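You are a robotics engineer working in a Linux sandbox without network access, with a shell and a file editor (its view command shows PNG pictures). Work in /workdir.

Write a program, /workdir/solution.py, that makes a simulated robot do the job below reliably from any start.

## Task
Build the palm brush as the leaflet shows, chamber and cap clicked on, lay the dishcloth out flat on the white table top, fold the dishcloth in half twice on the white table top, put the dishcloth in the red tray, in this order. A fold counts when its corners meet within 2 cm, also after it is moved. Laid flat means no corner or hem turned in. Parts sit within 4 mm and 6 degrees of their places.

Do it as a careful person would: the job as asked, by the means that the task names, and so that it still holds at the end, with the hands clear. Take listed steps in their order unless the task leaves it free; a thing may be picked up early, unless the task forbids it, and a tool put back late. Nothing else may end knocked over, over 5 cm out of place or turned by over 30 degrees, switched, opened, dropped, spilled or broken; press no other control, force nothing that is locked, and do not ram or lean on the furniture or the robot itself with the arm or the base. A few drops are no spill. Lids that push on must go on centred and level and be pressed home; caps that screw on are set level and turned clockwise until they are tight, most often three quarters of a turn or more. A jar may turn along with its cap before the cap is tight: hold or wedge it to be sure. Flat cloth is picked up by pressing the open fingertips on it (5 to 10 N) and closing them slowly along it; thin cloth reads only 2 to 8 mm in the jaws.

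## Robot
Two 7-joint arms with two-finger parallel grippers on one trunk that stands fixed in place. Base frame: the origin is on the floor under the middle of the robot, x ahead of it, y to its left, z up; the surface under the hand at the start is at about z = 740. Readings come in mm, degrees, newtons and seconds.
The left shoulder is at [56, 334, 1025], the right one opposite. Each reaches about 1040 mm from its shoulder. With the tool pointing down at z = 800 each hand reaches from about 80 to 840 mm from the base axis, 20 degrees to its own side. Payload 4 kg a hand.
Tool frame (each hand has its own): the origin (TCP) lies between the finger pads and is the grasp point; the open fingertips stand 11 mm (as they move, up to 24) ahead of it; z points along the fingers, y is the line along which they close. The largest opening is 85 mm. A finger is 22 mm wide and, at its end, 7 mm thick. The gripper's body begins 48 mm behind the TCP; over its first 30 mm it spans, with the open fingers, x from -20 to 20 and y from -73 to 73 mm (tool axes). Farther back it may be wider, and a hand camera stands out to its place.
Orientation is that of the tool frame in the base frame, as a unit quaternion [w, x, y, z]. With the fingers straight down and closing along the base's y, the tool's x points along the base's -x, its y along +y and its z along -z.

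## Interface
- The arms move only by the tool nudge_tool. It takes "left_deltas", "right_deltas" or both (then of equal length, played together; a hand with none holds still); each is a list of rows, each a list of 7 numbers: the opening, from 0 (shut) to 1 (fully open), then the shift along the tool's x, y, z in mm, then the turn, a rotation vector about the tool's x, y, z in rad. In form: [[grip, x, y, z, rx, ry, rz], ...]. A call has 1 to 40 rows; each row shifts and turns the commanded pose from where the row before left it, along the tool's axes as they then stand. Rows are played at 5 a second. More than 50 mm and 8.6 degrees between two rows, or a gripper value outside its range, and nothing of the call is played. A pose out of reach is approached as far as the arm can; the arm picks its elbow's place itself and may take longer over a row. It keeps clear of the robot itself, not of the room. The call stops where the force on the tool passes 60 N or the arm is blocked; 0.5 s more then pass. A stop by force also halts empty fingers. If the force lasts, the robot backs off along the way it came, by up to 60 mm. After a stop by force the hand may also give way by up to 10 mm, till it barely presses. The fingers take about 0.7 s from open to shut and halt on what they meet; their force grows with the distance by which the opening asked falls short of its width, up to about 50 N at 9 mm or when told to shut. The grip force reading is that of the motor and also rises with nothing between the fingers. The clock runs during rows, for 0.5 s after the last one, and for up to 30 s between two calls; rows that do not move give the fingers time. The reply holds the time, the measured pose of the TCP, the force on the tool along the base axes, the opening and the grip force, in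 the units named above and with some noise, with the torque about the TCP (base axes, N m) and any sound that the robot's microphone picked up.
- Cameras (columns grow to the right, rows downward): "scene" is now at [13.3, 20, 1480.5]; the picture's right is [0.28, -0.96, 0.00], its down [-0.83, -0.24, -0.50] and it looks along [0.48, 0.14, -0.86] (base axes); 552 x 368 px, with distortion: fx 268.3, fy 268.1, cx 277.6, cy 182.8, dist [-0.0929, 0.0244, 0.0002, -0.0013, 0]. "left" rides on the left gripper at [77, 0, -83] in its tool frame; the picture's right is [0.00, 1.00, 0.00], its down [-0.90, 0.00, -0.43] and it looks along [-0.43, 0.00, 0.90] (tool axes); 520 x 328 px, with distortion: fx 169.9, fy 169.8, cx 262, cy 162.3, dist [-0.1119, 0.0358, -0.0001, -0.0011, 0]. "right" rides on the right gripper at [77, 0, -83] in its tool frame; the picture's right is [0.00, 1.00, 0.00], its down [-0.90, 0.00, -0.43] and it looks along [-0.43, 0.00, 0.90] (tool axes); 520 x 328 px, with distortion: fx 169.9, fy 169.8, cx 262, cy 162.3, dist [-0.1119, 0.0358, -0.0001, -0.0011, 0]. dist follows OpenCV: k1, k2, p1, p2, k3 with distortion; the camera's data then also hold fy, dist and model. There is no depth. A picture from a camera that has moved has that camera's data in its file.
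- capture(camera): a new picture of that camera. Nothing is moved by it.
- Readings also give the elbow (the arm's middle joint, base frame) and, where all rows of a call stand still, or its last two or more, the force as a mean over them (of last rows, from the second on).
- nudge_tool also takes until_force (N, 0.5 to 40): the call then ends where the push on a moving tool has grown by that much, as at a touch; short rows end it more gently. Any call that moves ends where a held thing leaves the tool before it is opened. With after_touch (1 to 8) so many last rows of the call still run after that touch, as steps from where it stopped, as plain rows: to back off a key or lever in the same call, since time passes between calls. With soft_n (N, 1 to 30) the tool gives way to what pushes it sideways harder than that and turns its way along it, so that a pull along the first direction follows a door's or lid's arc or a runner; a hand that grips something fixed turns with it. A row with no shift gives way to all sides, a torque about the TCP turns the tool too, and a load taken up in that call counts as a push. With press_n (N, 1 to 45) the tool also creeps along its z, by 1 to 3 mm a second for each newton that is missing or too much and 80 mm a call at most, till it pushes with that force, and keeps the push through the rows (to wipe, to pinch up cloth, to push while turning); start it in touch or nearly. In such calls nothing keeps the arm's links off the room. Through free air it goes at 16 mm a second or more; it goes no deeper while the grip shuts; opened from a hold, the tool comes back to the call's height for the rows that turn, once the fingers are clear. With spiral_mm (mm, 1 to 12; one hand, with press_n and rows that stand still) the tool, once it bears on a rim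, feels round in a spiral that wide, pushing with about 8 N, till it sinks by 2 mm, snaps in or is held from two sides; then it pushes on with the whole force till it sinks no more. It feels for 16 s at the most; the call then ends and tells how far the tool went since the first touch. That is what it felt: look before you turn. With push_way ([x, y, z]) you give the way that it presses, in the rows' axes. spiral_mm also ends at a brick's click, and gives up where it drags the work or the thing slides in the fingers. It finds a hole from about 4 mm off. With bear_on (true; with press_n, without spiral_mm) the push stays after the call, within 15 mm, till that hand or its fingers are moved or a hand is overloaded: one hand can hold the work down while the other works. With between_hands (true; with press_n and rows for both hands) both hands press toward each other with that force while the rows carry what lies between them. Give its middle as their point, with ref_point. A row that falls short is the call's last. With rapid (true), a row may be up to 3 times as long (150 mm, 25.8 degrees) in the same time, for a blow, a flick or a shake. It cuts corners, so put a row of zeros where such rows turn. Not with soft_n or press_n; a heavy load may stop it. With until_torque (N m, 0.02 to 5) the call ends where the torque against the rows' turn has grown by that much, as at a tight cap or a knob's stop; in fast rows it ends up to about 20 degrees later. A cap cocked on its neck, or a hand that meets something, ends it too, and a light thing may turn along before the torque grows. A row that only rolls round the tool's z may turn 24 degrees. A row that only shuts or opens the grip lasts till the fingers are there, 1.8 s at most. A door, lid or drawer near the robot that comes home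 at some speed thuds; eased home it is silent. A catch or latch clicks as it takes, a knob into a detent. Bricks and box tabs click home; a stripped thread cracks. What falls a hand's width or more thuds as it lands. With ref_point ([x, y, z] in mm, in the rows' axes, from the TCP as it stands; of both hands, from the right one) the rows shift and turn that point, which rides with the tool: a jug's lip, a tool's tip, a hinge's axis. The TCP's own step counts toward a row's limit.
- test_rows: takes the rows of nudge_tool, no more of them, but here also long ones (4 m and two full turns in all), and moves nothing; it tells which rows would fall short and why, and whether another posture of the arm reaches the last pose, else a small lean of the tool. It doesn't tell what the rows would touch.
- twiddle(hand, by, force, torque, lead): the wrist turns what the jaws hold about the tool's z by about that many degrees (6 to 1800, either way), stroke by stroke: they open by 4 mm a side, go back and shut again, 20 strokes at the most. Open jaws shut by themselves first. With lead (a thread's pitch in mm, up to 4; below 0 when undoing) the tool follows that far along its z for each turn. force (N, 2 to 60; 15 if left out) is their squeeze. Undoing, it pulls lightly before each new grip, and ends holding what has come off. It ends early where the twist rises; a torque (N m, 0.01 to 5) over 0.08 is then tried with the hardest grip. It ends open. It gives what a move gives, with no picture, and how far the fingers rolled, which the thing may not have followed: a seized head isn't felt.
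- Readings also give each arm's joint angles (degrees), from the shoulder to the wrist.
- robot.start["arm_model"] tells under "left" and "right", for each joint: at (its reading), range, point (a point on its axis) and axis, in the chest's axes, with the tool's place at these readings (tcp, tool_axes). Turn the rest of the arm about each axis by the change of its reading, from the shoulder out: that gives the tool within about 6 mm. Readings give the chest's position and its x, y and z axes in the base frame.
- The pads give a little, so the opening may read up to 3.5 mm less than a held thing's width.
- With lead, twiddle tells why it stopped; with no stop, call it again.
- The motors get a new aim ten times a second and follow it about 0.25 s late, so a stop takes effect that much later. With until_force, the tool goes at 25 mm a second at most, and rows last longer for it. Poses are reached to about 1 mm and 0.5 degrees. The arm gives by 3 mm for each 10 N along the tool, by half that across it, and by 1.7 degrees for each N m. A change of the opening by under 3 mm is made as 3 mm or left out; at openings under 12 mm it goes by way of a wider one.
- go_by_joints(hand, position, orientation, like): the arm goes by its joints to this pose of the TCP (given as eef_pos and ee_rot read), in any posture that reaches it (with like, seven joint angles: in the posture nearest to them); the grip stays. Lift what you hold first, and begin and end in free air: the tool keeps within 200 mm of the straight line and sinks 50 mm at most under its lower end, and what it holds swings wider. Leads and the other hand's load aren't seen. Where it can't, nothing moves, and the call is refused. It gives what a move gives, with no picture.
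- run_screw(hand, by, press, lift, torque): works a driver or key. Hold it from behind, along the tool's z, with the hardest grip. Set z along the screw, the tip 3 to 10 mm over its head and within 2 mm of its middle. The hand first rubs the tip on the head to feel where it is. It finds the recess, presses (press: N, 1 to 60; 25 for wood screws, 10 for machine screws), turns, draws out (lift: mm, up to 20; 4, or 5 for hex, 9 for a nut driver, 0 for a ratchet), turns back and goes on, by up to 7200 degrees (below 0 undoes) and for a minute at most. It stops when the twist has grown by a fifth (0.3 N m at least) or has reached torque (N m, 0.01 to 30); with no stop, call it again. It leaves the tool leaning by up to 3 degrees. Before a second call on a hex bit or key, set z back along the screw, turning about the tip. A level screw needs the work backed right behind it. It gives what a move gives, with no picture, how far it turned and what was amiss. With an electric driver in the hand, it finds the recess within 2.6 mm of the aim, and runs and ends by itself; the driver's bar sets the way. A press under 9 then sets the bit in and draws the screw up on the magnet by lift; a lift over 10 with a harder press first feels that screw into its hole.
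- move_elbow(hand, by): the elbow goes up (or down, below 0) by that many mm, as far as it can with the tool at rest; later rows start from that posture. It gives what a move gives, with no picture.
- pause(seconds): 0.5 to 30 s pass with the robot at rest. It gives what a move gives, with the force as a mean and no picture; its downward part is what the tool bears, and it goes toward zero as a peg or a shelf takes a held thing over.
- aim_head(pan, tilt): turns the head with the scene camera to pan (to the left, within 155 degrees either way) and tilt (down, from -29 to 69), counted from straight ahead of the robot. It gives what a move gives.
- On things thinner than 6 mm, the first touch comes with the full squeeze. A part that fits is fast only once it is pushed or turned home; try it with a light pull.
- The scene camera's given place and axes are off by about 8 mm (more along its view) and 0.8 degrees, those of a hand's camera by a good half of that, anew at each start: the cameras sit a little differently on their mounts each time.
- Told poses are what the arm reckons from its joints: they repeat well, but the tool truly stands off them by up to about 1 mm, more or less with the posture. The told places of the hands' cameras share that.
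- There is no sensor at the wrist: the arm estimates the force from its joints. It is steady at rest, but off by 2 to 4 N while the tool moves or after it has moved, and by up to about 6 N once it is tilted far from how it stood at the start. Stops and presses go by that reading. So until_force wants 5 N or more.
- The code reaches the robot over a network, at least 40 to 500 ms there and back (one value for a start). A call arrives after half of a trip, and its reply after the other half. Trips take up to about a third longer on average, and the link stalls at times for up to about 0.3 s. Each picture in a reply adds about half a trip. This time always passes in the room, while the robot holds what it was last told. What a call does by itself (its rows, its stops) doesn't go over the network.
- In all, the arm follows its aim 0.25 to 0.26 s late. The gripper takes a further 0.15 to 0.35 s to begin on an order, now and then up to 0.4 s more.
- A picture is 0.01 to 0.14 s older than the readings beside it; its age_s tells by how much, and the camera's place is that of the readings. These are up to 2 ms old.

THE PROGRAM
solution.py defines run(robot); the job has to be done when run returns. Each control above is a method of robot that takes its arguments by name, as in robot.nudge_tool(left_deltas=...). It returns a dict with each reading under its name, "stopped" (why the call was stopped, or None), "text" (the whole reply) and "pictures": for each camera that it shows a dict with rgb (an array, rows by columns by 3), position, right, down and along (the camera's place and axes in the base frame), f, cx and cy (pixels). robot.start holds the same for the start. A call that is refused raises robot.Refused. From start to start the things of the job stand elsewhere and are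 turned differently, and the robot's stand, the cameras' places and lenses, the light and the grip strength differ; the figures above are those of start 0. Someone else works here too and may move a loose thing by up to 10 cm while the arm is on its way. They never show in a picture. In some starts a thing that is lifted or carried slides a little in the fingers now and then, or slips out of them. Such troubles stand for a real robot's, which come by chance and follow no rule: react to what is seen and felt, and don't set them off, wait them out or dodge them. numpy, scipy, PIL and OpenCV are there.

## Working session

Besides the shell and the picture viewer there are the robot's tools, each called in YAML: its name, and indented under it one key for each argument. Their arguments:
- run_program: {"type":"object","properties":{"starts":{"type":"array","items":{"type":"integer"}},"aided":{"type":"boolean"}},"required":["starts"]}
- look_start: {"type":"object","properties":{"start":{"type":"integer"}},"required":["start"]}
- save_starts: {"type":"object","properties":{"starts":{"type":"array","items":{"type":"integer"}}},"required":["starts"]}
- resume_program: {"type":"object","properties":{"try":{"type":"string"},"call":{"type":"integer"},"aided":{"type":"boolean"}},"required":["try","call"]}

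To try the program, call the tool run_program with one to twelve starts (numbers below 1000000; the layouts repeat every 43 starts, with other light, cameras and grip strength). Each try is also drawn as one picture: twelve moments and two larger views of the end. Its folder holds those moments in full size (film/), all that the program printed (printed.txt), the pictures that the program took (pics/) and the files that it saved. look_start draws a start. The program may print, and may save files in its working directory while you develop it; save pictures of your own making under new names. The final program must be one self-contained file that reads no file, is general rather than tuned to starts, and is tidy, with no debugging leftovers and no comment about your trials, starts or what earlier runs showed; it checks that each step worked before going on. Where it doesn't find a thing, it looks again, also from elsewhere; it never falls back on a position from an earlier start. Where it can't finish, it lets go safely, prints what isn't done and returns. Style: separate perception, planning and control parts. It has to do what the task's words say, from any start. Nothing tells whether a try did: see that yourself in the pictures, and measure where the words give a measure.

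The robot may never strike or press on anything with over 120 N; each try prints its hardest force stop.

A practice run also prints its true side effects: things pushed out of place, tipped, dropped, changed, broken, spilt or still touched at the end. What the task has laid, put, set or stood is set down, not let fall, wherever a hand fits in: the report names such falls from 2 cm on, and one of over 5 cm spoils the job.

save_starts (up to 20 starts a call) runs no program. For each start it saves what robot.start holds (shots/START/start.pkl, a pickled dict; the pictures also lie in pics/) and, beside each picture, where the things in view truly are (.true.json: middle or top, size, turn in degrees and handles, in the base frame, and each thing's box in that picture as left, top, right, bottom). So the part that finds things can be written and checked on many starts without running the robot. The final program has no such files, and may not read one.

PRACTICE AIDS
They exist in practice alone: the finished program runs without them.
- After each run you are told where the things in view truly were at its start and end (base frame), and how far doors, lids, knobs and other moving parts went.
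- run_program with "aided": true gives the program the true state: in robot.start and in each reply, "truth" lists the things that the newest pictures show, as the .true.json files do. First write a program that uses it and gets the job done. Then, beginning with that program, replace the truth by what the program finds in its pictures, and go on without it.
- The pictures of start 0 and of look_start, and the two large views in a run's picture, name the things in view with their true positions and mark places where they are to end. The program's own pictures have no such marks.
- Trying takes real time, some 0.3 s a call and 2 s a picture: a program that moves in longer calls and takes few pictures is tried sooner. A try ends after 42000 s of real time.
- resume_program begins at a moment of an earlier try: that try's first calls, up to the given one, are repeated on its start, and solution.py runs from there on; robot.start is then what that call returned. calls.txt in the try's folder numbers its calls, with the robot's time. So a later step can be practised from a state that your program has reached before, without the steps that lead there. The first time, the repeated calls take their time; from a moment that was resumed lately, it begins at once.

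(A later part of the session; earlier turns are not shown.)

run_program:
  starts: [52,53,54,55,56,57,58,59]
  aided: true

```text
start 52: the program ran to its end; ended at 505 s after 248 calls; force stops 0; side effects: none; picture: runs/096_start52/film.png
truly, at the start (base frame, mm): drip dish middle [614.0, -40.0, 756.0], turned 76.0 degrees; drain grid middle [642.0, 222.0, 748.0], turned 97.0 degrees; bristle head middle [611.0, 124.0, 758.0], turned 105.0 degrees; soap chamber middle [739.0, 132.0, 759.0], turned -103.0 degrees; push cap middle [746.0, 49.0, 750.0], turned 151.0 degrees; dishcloth middle [647.0, -297.0, 758.0], its own corners [[606.0, -280.0, 741.0], [617.0, -375.0, 741.0], [792.0, -356.0, 742.0], [681.0, -155.0, 741.0]], 39% lying open; white table top top [660.0, 150.0, 740.0], turned 90.0 degrees; set tray top [396.0, 110.0, 744.0], turned -90.0 degrees; sandal soap middle [505.0, 315.0, 749.0], turned -81.0 degrees; rose soap middle [420.0, 315.0, 749.0], turned -95.0 degrees; red tray middle [396.0, 110.0, 754.0], turned -90.0 degrees; sampler box right side middle [472.0, 414.0, 741.0], turned to -0.0 degrees (shut 90.0, open 0.0); sampler box right back ear middle [561.0, 414.0, 741.0], turned to 0.0 degrees (shut 90.0, open 0.0); sampler box right front ear middle [382.0, 414.0, 741.0], turned to -0.0 degrees (shut 90.0, open 0.0); sampler box right lid wing middle [648.0, 425.0, 741.0], turned to 0.0 degrees (shut 90.0, open 0.0); sampler box middle [472.0, 520.0, 741.0], turned -90.0 degrees
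truly, at the end (base frame, mm): drip dish middle [614.0, -41.0, 756.0], turned 76.0 degrees; bristle head middle [614.0, -41.0, 782.0], turned 92.0 degrees; soap chamber middle [614.0, -41.0, 812.0], turned -120.0 degrees; push cap middle [614.0, -41.0, 835.0], turned 139.0 degrees; dishcloth middle [392.0, 121.0, 749.0], its own corners [[469.0, 78.0, 770.0], [473.0, 58.0, 745.0], [438.0, 54.0, 745.0], [457.0, 71.0, 767.0]], 27% lying open; white table top top [660.0, 150.0, 740.0], turned 90.0 degrees; set tray top [396.0, 110.0, 744.0], turned -90.0 degrees; sampler box left front ear middle [382.0, 626.0, 741.0], turned to -0.0 degrees (shut 90.0, open 0.0); sampler box front wall middle [383.0, 520.0, 741.0], turned to -0.0 degrees (shut 90.0, open 0.0); sampler box left side middle [472.0, 626.0, 741.0], turned to -0.0 degrees (shut 90.0, open 0.0); sampler box wall top middle [355.0, 520.0, 741.0], turned to -0.0 degrees (shut 90.0, open 0.0); sampler box inner wall middle [327.0, 520.0, 741.0], turned to -0.0 degrees (shut 90.0, open 0.0); lemon soap middle [380.0, 725.0, 749.0], turned -102.0 degrees; sampler box middle [472.0, 520.0, 741.0], turned -90.0 degrees; neem soap middle [465.0, 725.0, 749.0], turned -88.0 degrees; sampler box left back ear middle [561.0, 626.0, 741.0], turned to 0.0 degrees (shut 90.0, open 0.0)
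truly, parts that move: sampler box right side turns from 90 (shut) to 0 (open) degrees: -0 at the start, -0 to -0 on the way, -0 at the end; sampler box right back ear turns from 90 (shut) to 0 (open) degrees: 0 at the start, 0 to 0 on the way, 0 at the end; sampler box right front ear turns from 90 (shut) to 0 (open) degrees: -0 at the start, -0 to -0 on the way, -0 at the end; sampler box right lid wing turns from 90 (shut) to 0 (open) degrees: 0 at the start, 0 to 0 on the way, 0 at the end; sampler box left front ear turns from 90 (shut) to 0 (open) degrees: -0 at the start, -0 to -0 on the way, -0 at the end; sampler box front wall turns from 90 (shut) to 0 (open) degrees: -0 at the start, -0 to -0 on the way, -0 at the end; sampler box left side turns from 90 (shut) to 0 (open) degrees: -0 at the start, -0 to -0 on the way, -0 at the end; sampler box wall top turns from 90 (shut) to 0 (open) degrees: -0 at the start, -0 to -0 on the way, -0 at the end

start 53: the program ran to its end; ended at 474 s after 246 calls; force stops 0; side effects: none; picture: runs/096_start53/film.png
truly, at the start (base frame, mm): drip dish middle [563.0, -31.0, 756.0], turned -72.0 degrees; drain grid middle [608.0, 271.0, 748.0], turned -67.0 degrees; bristle head middle [622.0, 97.0, 758.0], turned -144.0 degrees; soap chamber middle [508.0, 216.0, 759.0], turned -161.0 degrees; push cap middle [657.0, -18.0, 750.0], turned -118.0 degrees; dishcloth middle [518.0, -223.0, 758.0], its own corners [[465.0, -209.0, 741.0], [515.0, -289.0, 741.0], [638.0, -240.0, 741.0], [522.0, -71.0, 741.0]], 38% lying open; white table top top [610.0, 150.0, 740.0], turned 90.0 degrees; set tray top [343.0, 22.0, 744.0], turned -93.0 degrees; sandal soap middle [455.0, 315.0, 749.0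], turned -81.0 degrees; sampler box right back ear middle [511.0, 414.0, 741.0], turned to 0.0 degrees (shut 90.0, open 0.0); rose soap middle [370.0, 315.0, 749.0], turned -95.0 degrees; sampler box right lid wing middle [598.0, 425.0, 741.0], turned to 0.0 degrees (shut 90.0, open 0.0); sampler box right side middle [422.0, 414.0, 741.0], turned to -0.0 degrees (shut 90.0, open 0.0); sampler box right front ear middle [332.0, 414.0, 741.0], turned to -0.0 degrees (shut 90.0, open 0.0); sampler box back wall middle [511.0, 520.0, 741.0], turned to -0.0 degrees (shut 90.0, open 0.0); sampler box lid middle [595.0, 520.0, 741.0], turned to -0.0 degrees (shut 90.0, open 0.0)
truly, at the end (base frame, mm): drip dish middle [563.0, -31.0, 756.0], turned -72.0 degrees; drain grid middle [563.0, -31.0, 756.0], turned -97.0 degrees; bristle head middle [564.0, -31.0, 782.0], turned -57.0 degrees; soap chamber middle [564.0, -31.0, 812.0], turned 178.0 degrees; push cap middle [564.0, -31.0, 835.0], turned -54.0 degrees; dishcloth middle [345.0, 19.0, 748.0], its own corners [[412.0, -51.0, 749.0], [409.0, -58.0, 750.0], [407.0, -59.0, 745.0], [397.0, -56.0, 754.0]], 26% lying open; white table top top [610.0, 150.0, 740.0], turned 90.0 degrees; set tray top [343.0, 22.0, 744.0], turned -93.0 degrees; sampler box left side middle [422.0, 626.0, 741.0], turned to -0.0 degrees (shut 90.0, open 0.0); sampler box left front ear middle [332.0, 626.0, 741.0], turned to -0.0 degrees (shut 90.0, open 0.0); sampler box middle [422.0, 520.0, 741.0], turned -90.0 degrees; sampler box front wall middle [333.0, 520.0, 741.0], turned to -0.0 degrees (shut 90.0, open 0.0); neem soap middle [415.0, 725.0, 749.0], turned -88.0 degrees; sampler box wall top middle [305.0, 520.0, 741.0], turned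 to -0.0 degrees (shut 90.0, open 0.0); lemon soap middle [330.0, 725.0, 749.0], turned -102.0 degrees; sampler box left back ear middle [511.0, 626.0, 741.0], turned to 0.0 degrees (shut 90.0, open 0.0)
truly, parts that move: sampler box right back ear turns from 90 (shut) to 0 (open) degrees: 0 at the start, 0 to 0 on the way, 0 at the end; sampler box right lid wing turns from 90 (shut) to 0 (open) degrees: 0 at the start, 0 to 0 on the way, 0 at the end; sampler box right side turns from 90 (shut) to 0 (open) degrees: -0 at the start, -0 to -0 on the way, -0 at the end; sampler box right front ear turns from 90 (shut) to 0 (open) degrees: -0 at the start, -0 to -0 on the way, -0 at the end; sampler box back wall turns from 90 (shut) to 0 (open) degrees: -0 at the start, -0 to -0 on the way, -0 at the end; sampler box lid turns from 90 (shut) to 0 (open) degrees: -0 at the start, -0 to -0 on the way, -0 at the end; sampler box left side turns from 90 (shut) to 0 (open) degrees: -0 at the start, -0 to -0 on the way, -0 at the end; sampler box left front ear turns from 90 (shut) to 0 (open) degrees: -0 at the start, -0 to -0 on the way, -0 at the end

start 54: the program ran to its end; ended at 493 s after 255 calls; force stops 0; side effects: none; picture: runs/096_start54/film.png
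truly, at the start (base frame, mm): drip dish middle [494.0, -93.0, 756.0], turned 60.0 degrees; drain grid middle [531.0, 149.0, 748.0], turned 82.0 degrees; bristle head middle [622.0, 153.0, 758.0], turned -47.0 degrees; soap chamber middle [654.0, 9.0, 759.0], turned -167.0 degrees; push cap middle [541.0, 238.0, 750.0], turned -91.0 degrees; dishcloth middle [541.0, -285.0, 760.0], its own corners [[486.0, -238.0, 741.0], [504.0, -342.0, 741.0], [641.0, -360.0, 741.0], [616.0, -161.0, 741.0]], 35% lying open; white table top top [610.0, 150.0, 740.0], turned 90.0 degrees; set tray top [367.0, 141.0, 744.0], turned -88.0 degrees; sandal soap middle [455.0, 315.0, 749.0], turned -81.0 degrees; red tray middle [367.0, 141.0, 754.0], turned -88.0 degrees; rose soap middle [370.0, 315.0, 749.0], turned -95.0 degrees; sampler box right back ear middle [511.0, 414.0, 741.0], turned to 0.0 degrees (shut 90.0, open 0.0); sampler box right side middle [422.0, 414.0, 741.0], turned to -0.0 degrees (shut 90.0, open 0.0); sampler box right lid wing middle [598.0, 425.0, 741.0], turned to 0.0 degrees (shut 90.0, open 0.0); sampler box right front ear middle [332.0, 414.0, 741.0], turned to -0.0 degrees (shut 90.0, open 0.0); sampler box back wall middle [511.0, 520.0, 741.0], turned to -0.0 degrees (shut 90.0, open 0.0)
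truly, at the end (base frame, mm): drip dish middle [494.0, -93.0, 756.0], turned 60.0 degrees; bristle head middle [494.0, -93.0, 782.0], turned -73.0 degrees; soap chamber middle [494.0, -93.0, 812.0], turned 162.0 degrees; push cap middle [494.0, -93.0, 835.0], turned -126.0 degrees; dishcloth middle [376.0, 144.0, 748.0], its own corners [[449.0, 86.0, 765.0], [443.0, 90.0, 757.0], [448.0, 73.0, 750.0], [436.0, 81.0, 759.0]], 27% lying open; white table top top [610.0, 150.0, 740.0], turned 90.0 degrees; set tray top [367.0, 141.0, 744.0], turned -88.0 degrees; sampler box left side middle [422.0, 626.0, 741.0], turned to -0.0 degrees (shut 90.0, open 0.0); sampler box left front ear middle [332.0, 626.0, 741.0], turned to -0.0 degrees (shut 90.0, open 0.0); sampler box middle [422.0, 520.0, 741.0], turned -90.0 degrees; sampler box front wall middle [333.0, 520.0, 741.0], turned to -0.0 degrees (shut 90.0, open 0.0); neem soap middle [415.0, 725.0, 749.0], turned -88.0 degrees; sampler box wall top middle [305.0, 520.0, 741.0], turned to -0.0 degrees (shut 90.0, open 0.0); lemon soap middle [330.0, 725.0, 749.0], turned -102.0 degrees; sampler box left back ear middle [511.0, 626.0, 741.0], turned to 0.0 degrees (shut 90.0, open 0.0); sampler box inner wall middle [277.0, 520.0, 741.0], turned to -0.0 degrees (shut 90.0, open 0.0)
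truly, parts that move: sampler box right back ear turns from 90 (shut) to 0 (open) degrees: 0 at the start, 0 to 0 on the way, 0 at the end; sampler box right side turns from 90 (shut) to 0 (open) degrees: -0 at the start, -0 to -0 on the way, -0 at the end; sampler box right lid wing turns from 90 (shut) to 0 (open) degrees: 0 at the start, 0 to 0 on the way, 0 at the end; sampler box right front ear turns from 90 (shut) to 0 (open) degrees: -0 at the start, -0 to -0 on the way, -0 at the end; sampler box back wall turns from 90 (shut) to 0 (open) degrees: -0 at the start, -0 to -0 on the way, -0 at the end; sampler box left side turns from 90 (shut) to 0 (open) degrees: -0 at the start, -0 to -0 on the way, -0 at the end; sampler box left front ear turns from 90 (shut) to 0 (open) degrees: -0 at the start, -0 to -0 on the way, -0 at the end; sampler box front wall turns from 90 (shut) to 0 (open) degrees: -0 at the start, -0 to -0 on the way, -0 at the end

start 55: the program ran to its end; ended at 520 s after 276 calls; force stops 0; side effects: none; picture: runs/096_start55/film.png
truly, at the start (base frame, mm): drip dish middle [598.0, 161.0, 756.0], turned 177.0 degrees; drain grid middle [694.0, 290.0, 748.0], turned -3.0 degrees; bristle head middle [672.0, 22.0, 758.0], turned 85.0 degrees; soap chamber middle [462.0, 242.0, 759.0], turned -82.0 degrees; push cap middle [530.0, 49.0, 750.0], turned 153.0 degrees; dishcloth middle [573.0, -253.0, 760.0], its own corners [[547.0, -237.0, 741.0], [535.0, -316.0, 741.0], [671.0, -327.0, 741.0], [645.0, -142.0, 744.0]], 27% lying open; white table top top [610.0, 150.0, 740.0], turned 90.0 degrees; set tray top [340.0, 79.0, 744.0], turned -83.0 degrees; sandal soap middle [455.0, 315.0, 749.0], turned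 -81.0 degrees; sampler box right back ear middle [511.0, 414.0, 741.0], turned to 0.0 degrees (shut 90.0, open 0.0); sampler box right lid wing middle [598.0, 425.0, 741.0], turned to 0.0 degrees (shut 90.0, open 0.0); sampler box right side middle [422.0, 414.0, 741.0], turned to -0.0 degrees (shut 90.0, open 0.0); rose soap middle [370.0, 315.0, 749.0], turned -95.0 degrees; sampler box back wall middle [512.0, 520.0, 741.0], turned to -0.0 degrees (shut 90.0, open 0.0); sampler box lid middle [596.0, 520.0, 741.0], turned to -0.0 degrees (shut 90.0, open 0.0); sampler box middle [422.0, 520.0, 741.0], turned -90.0 degrees
truly, at the end (base frame, mm): drip dish middle [597.0, 162.0, 756.0], turned 176.0 degrees; bristle head middle [596.0, 161.0, 782.0], turned -176.0 degrees; soap chamber middle [596.0, 161.0, 812.0], turned -89.0 degrees; push cap middle [596.0, 161.0, 835.0], turned 165.0 degrees; dishcloth middle [338.0, 86.0, 749.0], its own corners [[431.0, 53.0, 754.0], [409.0, 24.0, 746.0], [407.0, 19.0, 745.0], [398.0, 42.0, 750.0]], 27% lying open; white table top top [610.0, 150.0, 740.0], turned 90.0 degrees; set tray top [340.0, 79.0, 744.0], turned -83.0 degrees; sampler box left side middle [422.0, 626.0, 741.0], turned to -0.0 degrees (shut 90.0, open 0.0); sampler box left front ear middle [332.0, 626.0, 741.0], turned to -0.0 degrees (shut 90.0, open 0.0); sampler box middle [422.0, 520.0, 741.0], turned -90.0 degrees; sampler box front wall middle [333.0, 520.0, 741.0], turned to -0.0 degrees (shut 90.0, open 0.0); neem soap middle [415.0, 725.0, 749.0], turned -88.0 degrees; sampler box wall top middle [305.0, 520.0, 741.0], turned to -0.0 degrees (shut 90.0, open 0.0); lemon soap middle [330.0, 725.0, 749.0], turned -102.0 degrees; sampler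 box left back ear middle [511.0, 626.0, 741.0], turned to 0.0 degrees (shut 90.0, open 0.0); sampler box inner wall middle [278.0, 520.0, 741.0], turned to -0.0 degrees (shut 90.0, open 0.0)
truly, parts that move: sampler box right back ear turns from 90 (shut) to 0 (open) degrees: 0 at the start, 0 to 0 on the way, 0 at the end; sampler box right lid wing turns from 90 (shut) to 0 (open) degrees: 0 at the start, 0 to 0 on the way, 0 at the end; sampler box right side turns from 90 (shut) to 0 (open) degrees: -0 at the start, -0 to -0 on the way, -0 at the end; sampler box back wall turns from 90 (shut) to 0 (open) degrees: -0 at the start, -0 to -0 on the way, -0 at the end; sampler box lid turns from 90 (shut) to 0 (open) degrees: -0 at the start, -0 to -0 on the way, -0 at the end; sampler box left side turns from 90 (shut) to 0 (open) degrees: -0 at the start, -0 to -0 on the way, -0 at the end; sampler box left front ear turns from 90 (shut) to 0 (open) degrees: -0 at the start, -0 to -0 on the way, -0 at the end; sampler box front wall turns from 90 (shut) to 0 (open) degrees: -0 at the start, -0 to -0 on the way, -0 at the end

start 56: the program ran to its end; ended at 598 s after 314 calls; force stops 0; side effects: none; picture: runs/096_start56/film.png
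truly, at the start (base frame, mm): drip dish middle [736.0, -165.0, 756.0], turned 85.0 degrees; drain grid middle [721.0, 27.0, 748.0], turned -14.0 degrees; bristle head middle [638.0, 33.0, 758.0], turned 93.0 degrees; soap chamber middle [749.0, 210.0, 759.0], turned -101.0 degrees; push cap middle [698.0, -70.0, 750.0], turned -26.0 degrees; dishcloth middle [665.0, -376.0, 759.0], its own corners [[644.0, -336.0, 741.0], [617.0, -421.0, 741.0], [729.0, -464.0, 741.0], [750.0, -277.0, 741.0]], 28% lying open; white table top top [710.0, 50.0, 740.0], turned 90.0 degrees; set tray top [439.0, 23.0, 744.0], turned -93.0 degrees; rose soap middle [470.0, 215.0, 749.0], turned -95.0 degrees; red tray middle [439.0, 23.0, 754.0], turned -93.0 degrees; sandal soap middle [555.0, 215.0, 749.0], turned -81.0 degrees; sampler box right front ear middle [432.0, 314.0, 741.0], turned to -0.0 degrees (shut 90.0, open 0.0); sampler box right side middle [522.0, 314.0, 741.0], turned to -0.0 degrees (shut 90.0, open 0.0); sampler box right back ear middle [611.0, 314.0, 741.0], turned to 0.0 degrees (shut 90.0, open 0.0); sampler box front wall middle [433.0, 420.0, 741.0], turned to -0.0 degrees (shut 90.0, open 0.0); sampler box wall top middle [405.0, 420.0, 741.0], turned to -0.0 degrees (shut 90.0, open 0.0)
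truly, at the end (base frame, mm): drip dish middle [736.0, -165.0, 756.0], turned 85.0 degrees; bristle head middle [739.0, -163.0, 782.0], turned 74.0 degrees; soap chamber middle [739.0, -163.0, 812.0], turned -143.0 degrees; push cap middle [739.0, -163.0, 835.0], turned -35.0 degrees; dishcloth middle [447.0, 22.0, 748.0], its own corners [[524.0, -46.0, 753.0], [521.0, -49.0, 751.0], [519.0, -47.0, 748.0], [490.0, -57.0, 748.0]], 28% lying open; white table top top [710.0, 50.0, 740.0], turned 90.0 degrees; set tray top [439.0, 23.0, 744.0], turned -93.0 degrees; lemon soap middle [430.0, 625.0, 749.0], turned -102.0 degrees; sampler box left front ear middle [432.0, 526.0, 741.0], turned to -0.0 degrees (shut 90.0, open 0.0); neem soap middle [515.0, 625.0, 749.0], turned -88.0 degrees; sampler box left side middle [522.0, 526.0, 741.0], turned to -0.0 degrees (shut 90.0, open 0.0); sampler box inner wall middle [378.0, 420.0, 741.0], turned to -0.0 degrees (shut 90.0, open 0.0); sampler box wall top middle [405.0, 420.0, 741.0], turned to -0.0 degrees (shut 90.0, open 0.0); sampler box front wall middle [433.0, 420.0, 741.0], turned to -0.0 degrees (shut 90.0, open 0.0); pumice middle [600.0, 625.0, 749.0], turned -74.0 degrees; sampler box middle [522.0, 420.0, 741.0], turned -90.0 degrees
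truly, parts that move: sampler box right front ear turns from 90 (shut) to 0 (open) degrees: -0 at the start, -0 to -0 on the way, -0 at the end; sampler box right side turns from 90 (shut) to 0 (open) degrees: -0 at the start, -0 to -0 on the way, -0 at the end; sampler box right back ear turns from 90 (shut) to 0 (open) degrees: 0 at the start, 0 to 0 on the way, 0 at the end; sampler box front wall turns from 90 (shut) to 0 (open) degrees: -0 at the start, -0 to -0 on the way, -0 at the end; sampler box wall top turns from 90 (shut) to 0 (open) degrees: -0 at the start, -0 to -0 on the way, -0 at the end; sampler box left front ear turns from 90 (shut) to 0 (open) degrees: -0 at the start, -0 to -0 on the way, -0 at the end; sampler box left side turns from 90 (shut) to 0 (open) degrees: -0 at the start, -0 to -0 on the way, -0 at the end; sampler box inner wall turns from 90 (shut) to 0 (open) degrees: -0 at the start, -0 to -0 on the way, -0 at the end

start 57: the program ran to its end; ended at 534 s after 263 calls; force stops 0; side effects: none; picture: runs/096_start57/film.png
truly, at the start (base frame, mm): drip dish middle [567.0, -60.0, 756.0], turned -49.0 degrees; drain grid middle [581.0, 265.0, 748.0], turned 173.0 degrees; bristle head middle [557.0, 49.0, 758.0], turned -153.0 degrees; soap chamber middle [694.0, 266.0, 759.0], turned 155.0 degrees; push cap middle [642.0, 45.0, 750.0], turned 15.0 degrees; dishcloth middle [592.0, -280.0, 758.0], its own corners [[552.0, -240.0, 743.0], [530.0, -334.0, 743.0], [693.0, -393.0, 741.0], [642.0, -160.0, 741.0]], 36% lying open; white table top top [610.0, 150.0, 740.0], turned 90.0 degrees; set tray top [368.0, 86.0, 744.0], turned -104.0 degrees; sandal soap middle [455.0, 315.0, 749.0],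 turned -81.0 degrees; rose soap middle [370.0, 315.0, 749.0], turned -95.0 degrees; red tray middle [368.0, 86.0, 754.0], turned -104.0 degrees; sampler box right back ear middle [511.0, 414.0, 741.0], turned to 0.0 degrees (shut 90.0, open 0.0); sampler box right side middle [422.0, 414.0, 741.0], turned to -0.0 degrees (shut 90.0, open 0.0); sampler box right lid wing middle [598.0, 425.0, 741.0], turned to 0.0 degrees (shut 90.0, open 0.0); sampler box right front ear middle [332.0, 414.0, 741.0], turned to -0.0 degrees (shut 90.0, open 0.0); sampler box back wall middle [511.0, 520.0, 741.0], turned to -0.0 degrees (shut 90.0, open 0.0)
truly, at the end (base frame, mm): drip dish middle [568.0, -60.0, 756.0], turned -49.0 degrees; bristle head middle [568.0, -60.0, 782.0], turned -161.0 degrees; soap chamber middle [568.0, -60.0, 812.0], turned 139.0 degrees; push cap middle [568.0, -60.0, 835.0], turned 5.0 degrees; dishcloth middle [374.0, 81.0, 749.0], its own corners [[426.0, 7.0, 759.0], [426.0, -9.0, 748.0], [418.0, -14.0, 747.0], [399.0, -1.0, 750.0]], 27% lying open; white table top top [610.0, 150.0, 740.0], turned 90.0 degrees; set tray top [368.0, 86.0, 744.0], turned -104.0 degrees; sampler box left side middle [422.0, 626.0, 741.0], turned to -0.0 degrees (shut 90.0, open 0.0); sampler box left front ear middle [332.0, 626.0, 741.0], turned to -0.0 degrees (shut 90.0, open 0.0); sampler box middle [422.0, 520.0, 741.0], turned -90.0 degrees; sampler box front wall middle [333.0, 520.0, 741.0], turned to -0.0 degrees (shut 90.0, open 0.0); neem soap middle [415.0, 725.0, 749.0], turned -88.0 degrees; sampler box wall top middle [305.0, 520.0, 741.0], turned to -0.0 degrees (shut 90.0, open 0.0); lemon soap middle [330.0, 725.0, 749.0], turned -102.0 degrees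; sampler box left back ear middle [511.0, 626.0, 741.0], turned to 0.0 degrees (shut 90.0, open 0.0); sampler box inner wall middle [277.0, 520.0, 741.0], turned to -0.0 degrees (shut 90.0, open 0.0)
truly, parts that move: sampler box right back ear turns from 90 (shut) to 0 (open) degrees: 0 at the start, 0 to 0 on the way, 0 at the end; sampler box right side turns from 90 (shut) to 0 (open) degrees: -0 at the start, -0 to -0 on the way, -0 at the end; sampler box right lid wing turns from 90 (shut) to 0 (open) degrees: 0 at the start, 0 to 0 on the way, 0 at the end; sampler box right front ear turns from 90 (shut) to 0 (open) degrees: -0 at the start, -0 to -0 on the way, -0 at the end; sampler box back wall turns from 90 (shut) to 0 (open) degrees: -0 at the start, -0 to -0 on the way, -0 at the end; sampler box left side turns from 90 (shut) to 0 (open) degrees: -0 at the start, -0 to -0 on the way, -0 at the end; sampler box left front ear turns from 90 (shut) to 0 (open) degrees: -0 at the start, -0 to -0 on the way, -0 at the end; sampler box front wall turns from 90 (shut) to 0 (open) degrees: -0 at the start, -0 to -0 on the way, -0 at the end

start 58: the program ran to its end; ended at 469 s after 250 calls; force stops 0; side effects: none; picture: runs/096_start58/film.png
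truly, at the start (base frame, mm): drip dish middle [563.0, -34.0, 756.0], turned 178.0 degrees; drain grid middle [676.0, 215.0, 748.0], turned 172.0 degrees; bristle head middle [514.0, 226.0, 758.0], turned -7.0 degrees; soap chamber middle [659.0, 38.0, 759.0], turned 99.0 degrees; push cap middle [559.0, 47.0, 750.0], turned -152.0 degrees; dishcloth middle [552.0, -240.0, 760.0], its own corners [[514.0, -217.0, 741.0], [525.0, -306.0, 741.0], [634.0, -307.0, 741.0], [617.0, -109.0, 741.0]], 32% lying open; white table top top [610.0, 150.0, 740.0], turned 90.0 degrees; set tray top [336.0, 89.0, 744.0], turned -87.0 degrees; sandal soap middle [455.0, 315.0, 749.0], turned -81.0 degrees; rose soap middle [370.0, 315.0, 749.0], turned -95.0 degrees; sampler box right back ear middle [511.0, 414.0, 741.0], turned to 0.0 degrees (shut 90.0, open 0.0); sampler box right side middle [422.0, 414.0, 741.0], turned to -0.0 degrees (shut 90.0, open 0.0); red tray middle [336.0, 89.0, 754.0], turned -87.0 degrees; sampler box right lid wing middle [598.0, 425.0, 741.0], turned to 0.0 degrees (shut 90.0, open 0.0); sampler box right front ear middle [332.0, 414.0, 741.0], turned to -0.0 degrees (shut 90.0, open 0.0); sampler box back wall middle [511.0, 520.0, 741.0], turned to -0.0 degrees (shut 90.0, open 0.0)
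truly, at the end (base frame, mm): drip dish middle [564.0, -34.0, 756.0], turned 178.0 degrees; bristle head middle [564.0, -34.0, 782.0], turned -30.0 degrees; soap chamber middle [564.0, -34.0, 812.0], turned 112.0 degrees; push cap middle [564.0, -34.0, 835.0], turned -158.0 degrees; dishcloth middle [333.0, 96.0, 749.0], its own corners [[413.0, 35.0, 746.0], [418.0, 54.0, 747.0], [424.0, 59.0, 747.0], [400.0, 25.0, 746.0]], 27% lying open; white table top top [610.0, 150.0, 740.0], turned 90.0 degrees; set tray top [336.0, 89.0, 744.0], turned -87.0 degrees; sampler box left side middle [422.0, 626.0, 741.0], turned to -0.0 degrees (shut 90.0, open 0.0); sampler box left front ear middle [332.0, 626.0, 741.0], turned to -0.0 degrees (shut 90.0, open 0.0); sampler box middle [422.0, 520.0, 741.0], turned -90.0 degrees; sampler box front wall middle [333.0, 520.0, 741.0], turned to -0.0 degrees (shut 90.0, open 0.0); neem soap middle [415.0, 725.0, 749.0], turned -88.0 degrees; sampler box wall top middle [305.0, 520.0, 741.0], turned to -0.0 degrees (shut 90.0, open 0.0); lemon soap middle [330.0, 725.0, 749.0], turned -102.0 degrees; sampler box left back ear middle [511.0, 626.0, 741.0], turned to 0.0 degrees (shut 90.0, open 0.0); sampler box inner wall middle [277.0, 520.0, 741.0], turned to -0.0 degrees (shut 90.0, open 0.0)
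truly, parts that move: sampler box right back ear turns from 90 (shut) to 0 (open) degrees: 0 at the start, 0 to 0 on the way, 0 at the end; sampler box right side turns from 90 (shut) to 0 (open) degrees: -0 at the start, -0 to -0 on the way, -0 at the end; sampler box right lid wing turns from 90 (shut) to 0 (open) degrees: 0 at the start, 0 to 0 on the way, 0 at the end; sampler box right front ear turns from 90 (shut) to 0 (open) degrees: -0 at the start, -0 to -0 on the way, -0 at the end; sampler box back wall turns from 90 (shut) to 0 (open) degrees: -0 at the start, -0 to -0 on the way, -0 at the end; sampler box left side turns from 90 (shut) to 0 (open) degrees: -0 at the start, -0 to -0 on the way, -0 at the end; sampler box left front ear turns from 90 (shut) to 0 (open) degrees: -0 at the start, -0 to -0 on the way, -0 at the end; sampler box front wall turns from 90 (shut) to 0 (open) degrees: -0 at the start, -0 to -0 on the way, -0 at the end

start 59: the program ran to its end; ended at 506 s after 233 calls; force stops 0; side effects: none; picture: runs/096_start59/film.png
truly, at the start (base frame, mm): drip dish middle [572.0, 68.0, 756.0], turned -90.0 degrees; drain grid middle [644.0, 156.0, 748.0], turned 85.0 degrees; bristle head middle [679.0, 0.0, 758.0], turned 30.0 degrees; soap chamber middle [669.0, 235.0, 759.0], turned 22.0 degrees; push cap middle [504.0, -42.0, 750.0], turned -47.0 degrees; dishcloth middle [583.0, -245.0, 760.0], its own corners [[555.0, -192.0, 741.0], [529.0, -290.0, 741.0], [643.0, -318.0, 741.0], [662.0, -128.0, 741.0]], 34% lying open; white table top top [610.0, 200.0, 740.0], turned 90.0 degrees; set tray top [364.0, 125.0, 744.0], turned -86.0 degrees; sandal soap middle [455.0, 365.0, 749.0], turned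 -81.0 degrees; rose soap middle [370.0, 365.0, 749.0], turned -95.0 degrees; sampler box right back ear middle [511.0, 464.0, 741.0], turned to 0.0 degrees (shut 90.0, open 0.0); red tray middle [364.0, 125.0, 754.0], turned -86.0 degrees; sampler box right side middle [422.0, 464.0, 741.0], turned to -0.0 degrees (shut 90.0, open 0.0); sampler box right lid wing middle [598.0, 475.0, 741.0], turned to 0.0 degrees (shut 90.0, open 0.0); sampler box right front ear middle [332.0, 464.0, 741.0], turned to -0.0 degrees (shut 90.0, open 0.0); sampler box back wall middle [511.0, 570.0, 741.0], turned to -0.0 degrees (shut 90.0, open 0.0)
truly, at the end (base frame, mm): drip dish middle [571.0, 69.0, 756.0], turned -90.0 degrees; bristle head middle [573.0, 68.0, 782.0], turned -51.0 degrees; soap chamber middle [573.0, 68.0, 812.0], turned 18.0 degrees; push cap middle [573.0, 68.0, 835.0], turned -33.0 degrees; dishcloth middle [366.0, 120.0, 748.0], its own corners [[439.0, 59.0, 754.0], [443.0, 52.0, 749.0], [438.0, 56.0, 745.0], [423.0, 55.0, 754.0]], 26% lying open; white table top top [610.0, 200.0, 740.0], turned 90.0 degrees; set tray top [364.0, 125.0, 744.0], turned -86.0 degrees; sampler box middle [422.0, 570.0, 741.0], turned -90.0 degrees; sampler box front wall middle [333.0, 570.0, 741.0], turned to -0.0 degrees (shut 90.0, open 0.0); sampler box left side middle [422.0, 676.0, 741.0], turned to -0.0 degrees (shut 90.0, open 0.0); sampler box wall top middle [305.0, 570.0, 741.0], turned to -0.0 degrees (shut 90.0, open 0.0); sampler box left front ear middle [332.0, 676.0, 741.0], turned to -0.0 degrees (shut 90.0, open 0.0); sampler box inner wall middle [277.0, 570.0, 741.0], turned to -0.0 degrees (shut 90.0, open 0.0); sampler box back wall middle [511.0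, 570.0, 741.0], turned to -0.0 degrees (shut 90.0, open 0.0); sampler box right side middle [422.0, 464.0, 741.0], turned to -0.0 degrees (shut 90.0, open 0.0); sampler box left back ear middle [511.0, 676.0, 741.0], turned to 0.0 degrees (shut 90.0, open 0.0)
truly, parts that move: sampler box right back ear turns from 90 (shut) to 0 (open) degrees: 0 at the start, 0 to 0 on the way, 0 at the end; sampler box right side turns from 90 (shut) to 0 (open) degrees: -0 at the start, -0 to -0 on the way, -0 at the end; sampler box right lid wing turns from 90 (shut) to 0 (open) degrees: 0 at the start, 0 to 0 on the way, 0 at the end; sampler box right front ear turns from 90 (shut) to 0 (open) degrees: -0 at the start, -0 to -0 on the way, -0 at the end; sampler box back wall turns from 90 (shut) to 0 (open) degrees: -0 at the start, -0 to -0 on the way, -0 at the end; sampler box front wall turns from 90 (shut) to 0 (open) degrees: -0 at the start, -0 to -0 on the way, -0 at the end; sampler box left side turns from 90 (shut) to 0 (open) degrees: -0 at the start, -0 to -0 on the way, -0 at the end; sampler box wall top turns from 90 (shut) to 0 (open) degrees: -0 at the start, -0 to -0 on the way, -0 at the end
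```

```bash
cd /workdir; tools/lg 096 "" 60 | grep -v "is in place\|heard: snap\|snap 1" | sed -E 's/^[0-9]+ (c[0-9]+) (v[0-9]+) +/\1 \2 /' | cut -c1-190 | head -150
```

```text
== 096_start52
c27 v14 fit the drain grid: the drain grid is not where it was seen
c136 v34 BRUSH [(0.0, 756, 0), (1.0, 756, 0), (0.0, 782, 0), (0.0, 812, 0), (0.0, 835, 0)]
c144 v36 SEEN 0.38 top 46 sides [162,92,142,219] z [1,1,2,1] | a0.37 [219,139,132,189] [1,12,0,1] spread
c144 v36 draw c3 d13 [68 45] c2 d10 [ 25 -29] True
c151 v38 SEEN 0.51 top 53 gaps [-36,-70,2] [-4,-273,1] | a0.50 [236,144,193,237] [2,11,0,26] spread
c151 v38 take c3 d1 deep c2 d3 shal way -1
c156 v38 held w2.0 f49 w1.6 f49 like 0.00
c169 v40 SEEN 0.96 top 23 sides [272,224,290,295] z [2,2,5,4] | a0.96 [300,285,261,295] [4,2,10,1] spread
c169 v40 take c3 d3 deep c2 d5 shal way -1
c174 v40 held w2.0 f49 w1.6 f49 like 0.00
c187 v42 SEEN 1.0 top 11 sides [296,294,288,292] z [1,2,11,6] | a0.99 [296,295,290,294] [1,1,9,0] fold_once
c194 v44 held w2.4 f49 w2.4 f49 like 0.97
c202 v46 SEEN 0.51 top 9 gaps [-2,2,2] [2,4,-8] | a0.50 [146,302,145,303] [3,9,0,3] fold_again
c219 v50 held w2.0 f49 w4.0 f49 like 0.91 {'f': 8} 0[2,-2] g[4,-1] c[4,-1]
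c227 v52 SEEN 0.26 top 27 SPREAD 11 c1(0,0,z1) c2(-8,-3,z1) c0(-2,-3,z7) c3(-7,-2,z10) | a0.24 [148,144,140,149] [2,8,8,2] put_in_tray
c236 v54 held w3.6 f30 w9.6 f48 like 0.72
c244 v56 SEEN 0.27 top 30 SPREAD 46 c1(0,0,z5) c2(-35,-4,z5) c3(-16,13,z27) c0(-4,20,z30) | a0.26 [148,151,140,149] [4,10,2,0] None
c248 v57 The job is done.
== 096_start53
c54 v18 fit the bristle head: the fingers missed the bristle head
c137 v32 BRUSH [(0.0, 756, 0), (0.0, 756, 0), (1.0, 782, 0), (1.0, 812, 0), (1.0, 835, 0)]
c145 v34 SEEN 0.43 top 45 sides [154,80,140,236] z [2,1,1,1] | a0.43 [220,197,145,147] [1,5,5,0] spread
c145 v34 take c3 d4 deep c2 d2 shal way -1
c150 v34 held w2.3 f38 w2.1 f38 like 0.00
c164 v36 SEEN 0.95 top 31 sides [236,281,290,292] z [1,1,6,4] | a0.94 [298,267,272,297] [6,2,12,1] spread
c164 v36 take c3 d4 deep c2 d3 shal way -1
c171 v36 held w2.1 f38 w2.1 f37 like 0.00
c182 v38 SEEN 0.99 top 7 sides [289,294,288,290] z [1,1,3,5] | a0.98 [293,291,291,292] [7,0,8,1] fold_once
c189 v40 held w2.3 f38 w2.3 f38 like 0.98
c197 v42 SEEN 0.52 top 8 gaps [-6,-3,3] [1,1,-1] | a0.50 [147,301,147,298] [4,8,2,6] fold_again
c217 v46 held w3.2 f38 w4.4 f38 like 0.94 {'f': 13} 0[6,-1] g[9,-2] c[12,0]
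c225 v48 SEEN 0.28 top 22 SPREAD 19 c2(0,0,z1) c1(8,3,z3) c0(11,-2,z5) c3(-6,-8,z8) | a0.25 [155,149,147,154] [15,8,1,2] put_in_tray
c234 v50 held w8.7 f38 w11.3 f38 like 0.73
c242 v52 SEEN 0.26 top 21 SPREAD 17 c2(0,0,z5) c0(5,8,z9) c1(2,1,z10) c3(-10,2,z14) | a0.24 [144,157,146,139] [2,8,4,3] None
c246 v53 The job is done.
== 096_start54
c132 v29 check the brush: the brush stood 2.2 mm off the middle
c136 v31 BRUSH [(0.0, 756, 0), (1.4, 756, 0), (0.0, 782, 0), (0.0, 812, 0), (0.0, 835, 0)]
c144 v33 SEEN 0.39 top 50 sides [145,127,161,215] z [10,1,2,1] | a0.40 [219,184,132,169] [7,6,3,1] spread
c144 v33 draw c3 d12 [25 34] c2 d13 [ 35 -38] True
c151 v35 SEEN 0.39 top 50 sides [145,127,161,215] z [10,1,2,1] | a0.40 [219,177,126,176] [7,8,4,1] spread
c151 v35 take c3 d1 deep c2 d2 shal way -1
c156 v35 held w2.4 f38 w1.6 f39 like 0.00
c171 v37 SEEN 0.98 top 12 sides [293,292,282,289] z [1,1,10,5] | a0.97 [294,294,291,283] [0,3,9,0] spread
c171 v37 take c3 d3 deep c2 d4 shal way -1
c176 v37 held w2.0 f38 w2.0 f39 like 0.00
c188 v39 SEEN 0.99 top 12 sides [293,292,287,288] z [1,1,7,5] | a0.97 [295,292,290,289] [3,3,9,1] fold_once
c195 v41 held w2.4 f39 w2.4 f39 like 0.97
c203 v43 SEEN 0.52 top 18 gaps [-7,-3,4] [21,29,-14] | a0.50 [143,303,148,305] [1,8,3,7] fold_again
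c225 v47 held w3.6 f39 w4.0 f39 like 0.88 {'f': 8, 're': 1} 0[7,-22] g[8,-12] c[14,-11] re2.4
c233 v49 SEEN 0.27 top 28 SPREAD 22 c2(0,0,z6) c1(3,19,z9) c0(19,5,z14) c3(2,1,z17) | a0.26 [143,156,146,165] [14,10,3,2] put_in_tray
c244 v51 held w3.2 f28 w4.0 f38 like 0.66
c252 v53 SEEN 0.27 top 27 SPREAD 20 c2(0,0,z10) c1(-4,17,z17) c3(-12,8,z19) c0(1,13,z25) | a0.25 [152,160,138,159] [12,12,3,4] None
c255 v54 The job is done.
== 096_start55
c130 v29 check the brush: the brush stood 2.5 mm off the middle
c134 v31 BRUSH [(0.0, 756, 0), (1.0, 756, 0), (1.4, 782, 0), (1.4, 812, 0), (1.4, 835, 0)]
c142 v33 SEEN 0.3 top 51 gaps [-16,-76,0] [-5,166,4] | a0.29 [173,181,86,178] [0,10,2,0] spread
c142 v33 draw c3 d16 [29 92] c2 d11 [ 25 -31] True
c149 v35 SEEN 0.58 top 55 gaps [-26,-69,0] [4,-288,0] | a0.56 [269,152,177,236] [4,5,1,12] spread
c149 v35 take c3 d2 deep c2 d3 shal way -1
c154 v35 held w2.0 f47 w1.6 f47 like 0.00
c165 v37 SEEN 0.99 top 11 sides [264,295,288,277] z [1,1,5,1] | a0.97 [295,297,290,287] [2,19,7,1] spread
c165 v37 draw c0 d9 [-45 -39] c1 d10 [-25 -32] True
c172 v39 SEEN 0.98 top 9 sides [285,289,289,291] z [1,1,5,1] | a0.97 [297,297,283,291] [2,9,8,2] spread
c172 v39 take c3 d2 deep c2 d6 shal way -1
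c177 v39 held w2.4 f47 w1.6 f46 like 0.00
c188 v41 SEEN 0.99 top 12 sides [274,296,289,275] z [1,1,12,1] | a0.98 [295,296,291,289] [2,15,7,1] spread
c188 v41 draw c0 d10 [-52 -47] c1 d8 [-25 -38] True
c195 v43 SEEN 0.98 top 12 sides [272,290,289,276] z [1,1,12,1] | a0.97 [296,297,283,292] [2,14,9,1] spread
c195 v43 take c0 d9 shal c1 d5 deep way 1
c200 v43 held w2.0 f47 w2.4 f47 like 0.00
c211 v45 SEEN 0.99 top 10 sides [270,289,292,278] z [6,2,10,1] | a0.98 [295,296,291,294] [2,14,11,1] fold_once
c218 v47 held w2.4 f46 w2.4 f47 like 0.97
c226 v49 SEEN 0.51 top 15 gaps [-13,11,-4] [4,3,-7] | a0.49 [142,304,146,299] [10,9,3,3] fold_again
c248 v53 held w7.2 f35 w4.0 f34 like 0.93 {'f': 13, 're': 1} 0[-12,-4] g[-14,-6] c[-12,-3] re2.0
c256 v55 SEEN 0.28 top 17 SPREAD 40 c2(0,0,z1) c1(4,5,z5) c3(4,28,z7) c0(32,24,z9) | a0.26 [139,148,141,158] [10,4,8,1] put_in_tray
c263 v57 held w3.6 f47 w8.0 f39 like 0.75
c271 v59 SEEN 0.27 top 32 SPREAD 43 c2(0,0,z5) c1(2,5,z6) c3(-7,24,z10) c0(27,32,z14) | a0.25 [131,138,135,152] [11,0,5,1] None
c276 v60 The job is done.
== 096_start56
c94 v31 fit the soap chamber: the fingers missed the soap chamber
c168 v46 check the brush: the brush is not where it was seen
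c175 v49 check the brush: the brush is not where it was seen
c182 v52 check the brush: the brush is not where it was seen
c189 v55 check the brush: the brush is not where it was seen
c189 v55 The brush could not be seen to stand in the middle of its dish.
c191 v56 BRUSH [(0.0, 756, 0), (1.0, 756, 0), (3.6, 782, 0), (3.6, 812, 0), (3.6, 835, 0)]
c199 v58 SEEN 0.31 top 55 sides [135,97,152,186] z [1,1,1,1] | a0.32 [190,184,103,178] [3,11,4,5] spread
c199 v58 draw c3 d15 [ 25 171] c2 d10 [57 64] True
c206 v60 SEEN 0.64 top 45 sides [234,110,216,296] z [2,2,1,1] | a0.63 [296,195,176,221] [4,11,1,1] spread
c206 v60 take c3 d4 deep c2 d3 shal way -1
c211 v60 held w2.4 f46 w1.6 f47 like 0.00
c223 v62 SEEN 0.99 top 8 sides [293,296,288,290] z [1,1,1,1] | a0.98 [294,294,290,292] [6,0,8,2] fold_once
c230 v64 held w2.4 f47 w2.4 f46 like 0.97
c238 v66 SEEN 0.51 top 18 gaps [-3,-1,1] [3,-31,0] | a0.49 [147,299,143,297] [1,8,4,5] fold_again
c257 v70 held w3.2 f37 w8.8 f44 like 0.92 {'f': 8} 0[3,0] g[4,1] c[10,2]
c265 v72 SEEN 0.28 top 21 SPREAD 24 c3(0,0,z2) c2(5,15,z2) c1(17,17,z5) c0(19,8,z9) | a0.26 [163,149,145,161] [18,12,2,0] put_in_tray
c276 v74 held w3.2 f34 w3.6 f48 like 0.74
c284 v76 SEEN 0.28 top 26 SPREAD 36 c3(0,0,z8) c2(28,12,z8) c1(31,10,z11) c0(33,13,z13) | a0.26 [150,152,138,166] [9,3,5,4] None
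c292 v79 check the brush: the brush is not where it was seen
c299 v82 check the brush: the brush is not where it was seen
c306 v85 check the brush: the brush is not where it was seen
c313 v88 check the brush: the brush is not where it was seen
c313 v88 The brush could not be seen to stand in the middle of its dish.
c314 v88 The job is done.
== 096_start57
c135 v29 check the brush: the brush stood 1.9 mm off the middle
c139 v31 BRUSH [(0.0, 756, 0), (1.0, 756, 0), (1.0, 782, 0), (1.0, 812, 0), (1.0, 835, 0)]
c147 v33 SEEN 0.38 top 50 sides [163,113,165,211] z [19,3,1,1] | a0.38 [218,206,131,164] [8,7,4,1] spread
c147 v33 draw c3 d16 [86 47] c2 d12 [ 25 -40] True
c154 v35 SEEN 0.59 top 48 sides [241,130,186,291] z [1,1,1,1] | a0.58 [241,292,189,133] [1,14,12,1] spread
c154 v35 take c3 d2 deep c2 d4 shal way -1
c159 v35 held w2.5 f50 w1.6 f50 like 0.00
c171 v37 SEEN 0.97 top 15 sides [284,292,289,288] z [1,1,1,2] | a0.96 [293,285,290,295] [6,4,10,0] spread
c171 v37 take c0 d10 shal c1 d6 deep way 1
c176 v37 held w1.9 f50 w2.5 f50 like 0.00
c187 v39 SEEN 0.98 top 11 sides [281,289,295,291] z [1,4,1,3] | a0.98 [295,286,290,301] [5,1,11,0] fold_once
c194 v41 held w1.9 f50 w2.5 f50 like 0.97
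c202 v43 SEEN 0.51 top 11 gaps [-4,-5,0] [4,2,-1] | a0.50 [144,300,146,301] [3,7,2,3] fold_again
c223 v47 held w2.8 f46 w4.0 f46 like 0.92 {'f': 13} 0[4,-4] g[12,-2] c[12,4]
c231 v49 SEEN 0.27 top 29 SPREAD 27 c2(0,0,z2) c1(18,11,z4) c3(0,1,z6) c0(19,13,z15) | a0.26 [145,153,146,165] [16,7,2,2] put_in_tray
c240 v51 held w2.8 f34 w8.4 f28 like 0.68
c248 v53 SEEN 0.27 top 23 SPREAD 30 c2(0,0,z7) c1(6,7,z8) c3(-22,8,z10) c0(2,22,z19) | a0.26 [146,148,141,158] [4,7,8,3] None
c260 v54 check the brush: the brush stood 2.4 mm off the middle
c263 v55 The job is done.
== 096_start58
c130 v29 check the brush: the brush stood 2.4 mm off the middle
c134 v31 BRUSH [(0.0, 756, 0), (2.2, 756, 0), (0.0, 782, 0), (0.0, 812, 0), (0.0, 835, 0)]
c142 v33 SEEN 0.34 top 49 sides [159,88,102,206] z [3,1,1,1] | a0.34 [201,163,121,167] [9,9,2,1] spread
c142 v33 draw c3 d15 [25 35] c2 d12 [ 30 -52] True
c149 v35 SEEN 0.48 top 50 sides [178,87,142,268] z [1,1,2,1] | a0.47 [203,244,170,118] [1,6,11,2] spread
c149 v35 take c3 d2 deep c2 d4 shal way -1
c154 v35 held w2.5 f40 w2.0 f40 like 0.00
c165 v37 SEEN 0.96 top 24 sides [239,285,291,293] z [1,1,2,4] | a0.96 [300,268,284,295] [7,1,4,1] spread
c165 v37 take c3 d2 deep c2 d8 shal way -1
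c172 v37 held w2.0 f40 w2.0 f37 like 0.00
c184 v39 SEEN 1.0 top 10 sides [291,292,287,293] z [1,1,6,6] | a0.99 [299,293,290,292] [6,1,10,0] fold_once
c191 v41 held w2.5 f40 w2.5 f40 like 0.97
c199 v43 SEEN 0.52 top 10 gaps [-5,-2,4] [5,2,-5] | a0.50 [148,302,147,301] [3,8,3,6] fold_again
c222 v47 held w3.2 f40 w4.0 f30 like 0.91 {'f': 8, 're': 1} 0[5,-5] g[7,-4] c[13,-1] re2.0
c230 v49 SEEN 0.27 top 22 SPREAD 26 c1(0,0,z2) c2(-9,-6,z3) c0(-5,-10,z6) c3(-20,-16,z7) | a0.25 [158,151,139,152] [15,8,10,1] put_in_tray
c237 v51 held w4.0 f40 w10.5 f38 like 0.73
c245 v53 SEEN 0.27 top 30 SPREAD 42 c0(0,0,z6) c3(-14,-9,z6) c1(6,19,z7) c2(13,23,z7) | a0.25 [157,134,138,137] [5,3,7,2] None
c250 v54 The job is done.
== 096_start59
c126 v30 BRUSH [(0.0, 756, 0), (0.0, 756, 0), (2.2, 782, 0), (2.2, 812, 0), (2.2, 835, 0)]
c134 v32 SEEN 0.44 top 48 sides [160,133,168,244] z [1,1,1,1] | a0.44 [231,182,114,181] [6,9,5,1] spread
c134 v32 take c3 d2 deep c2 d5 shal way -1
```

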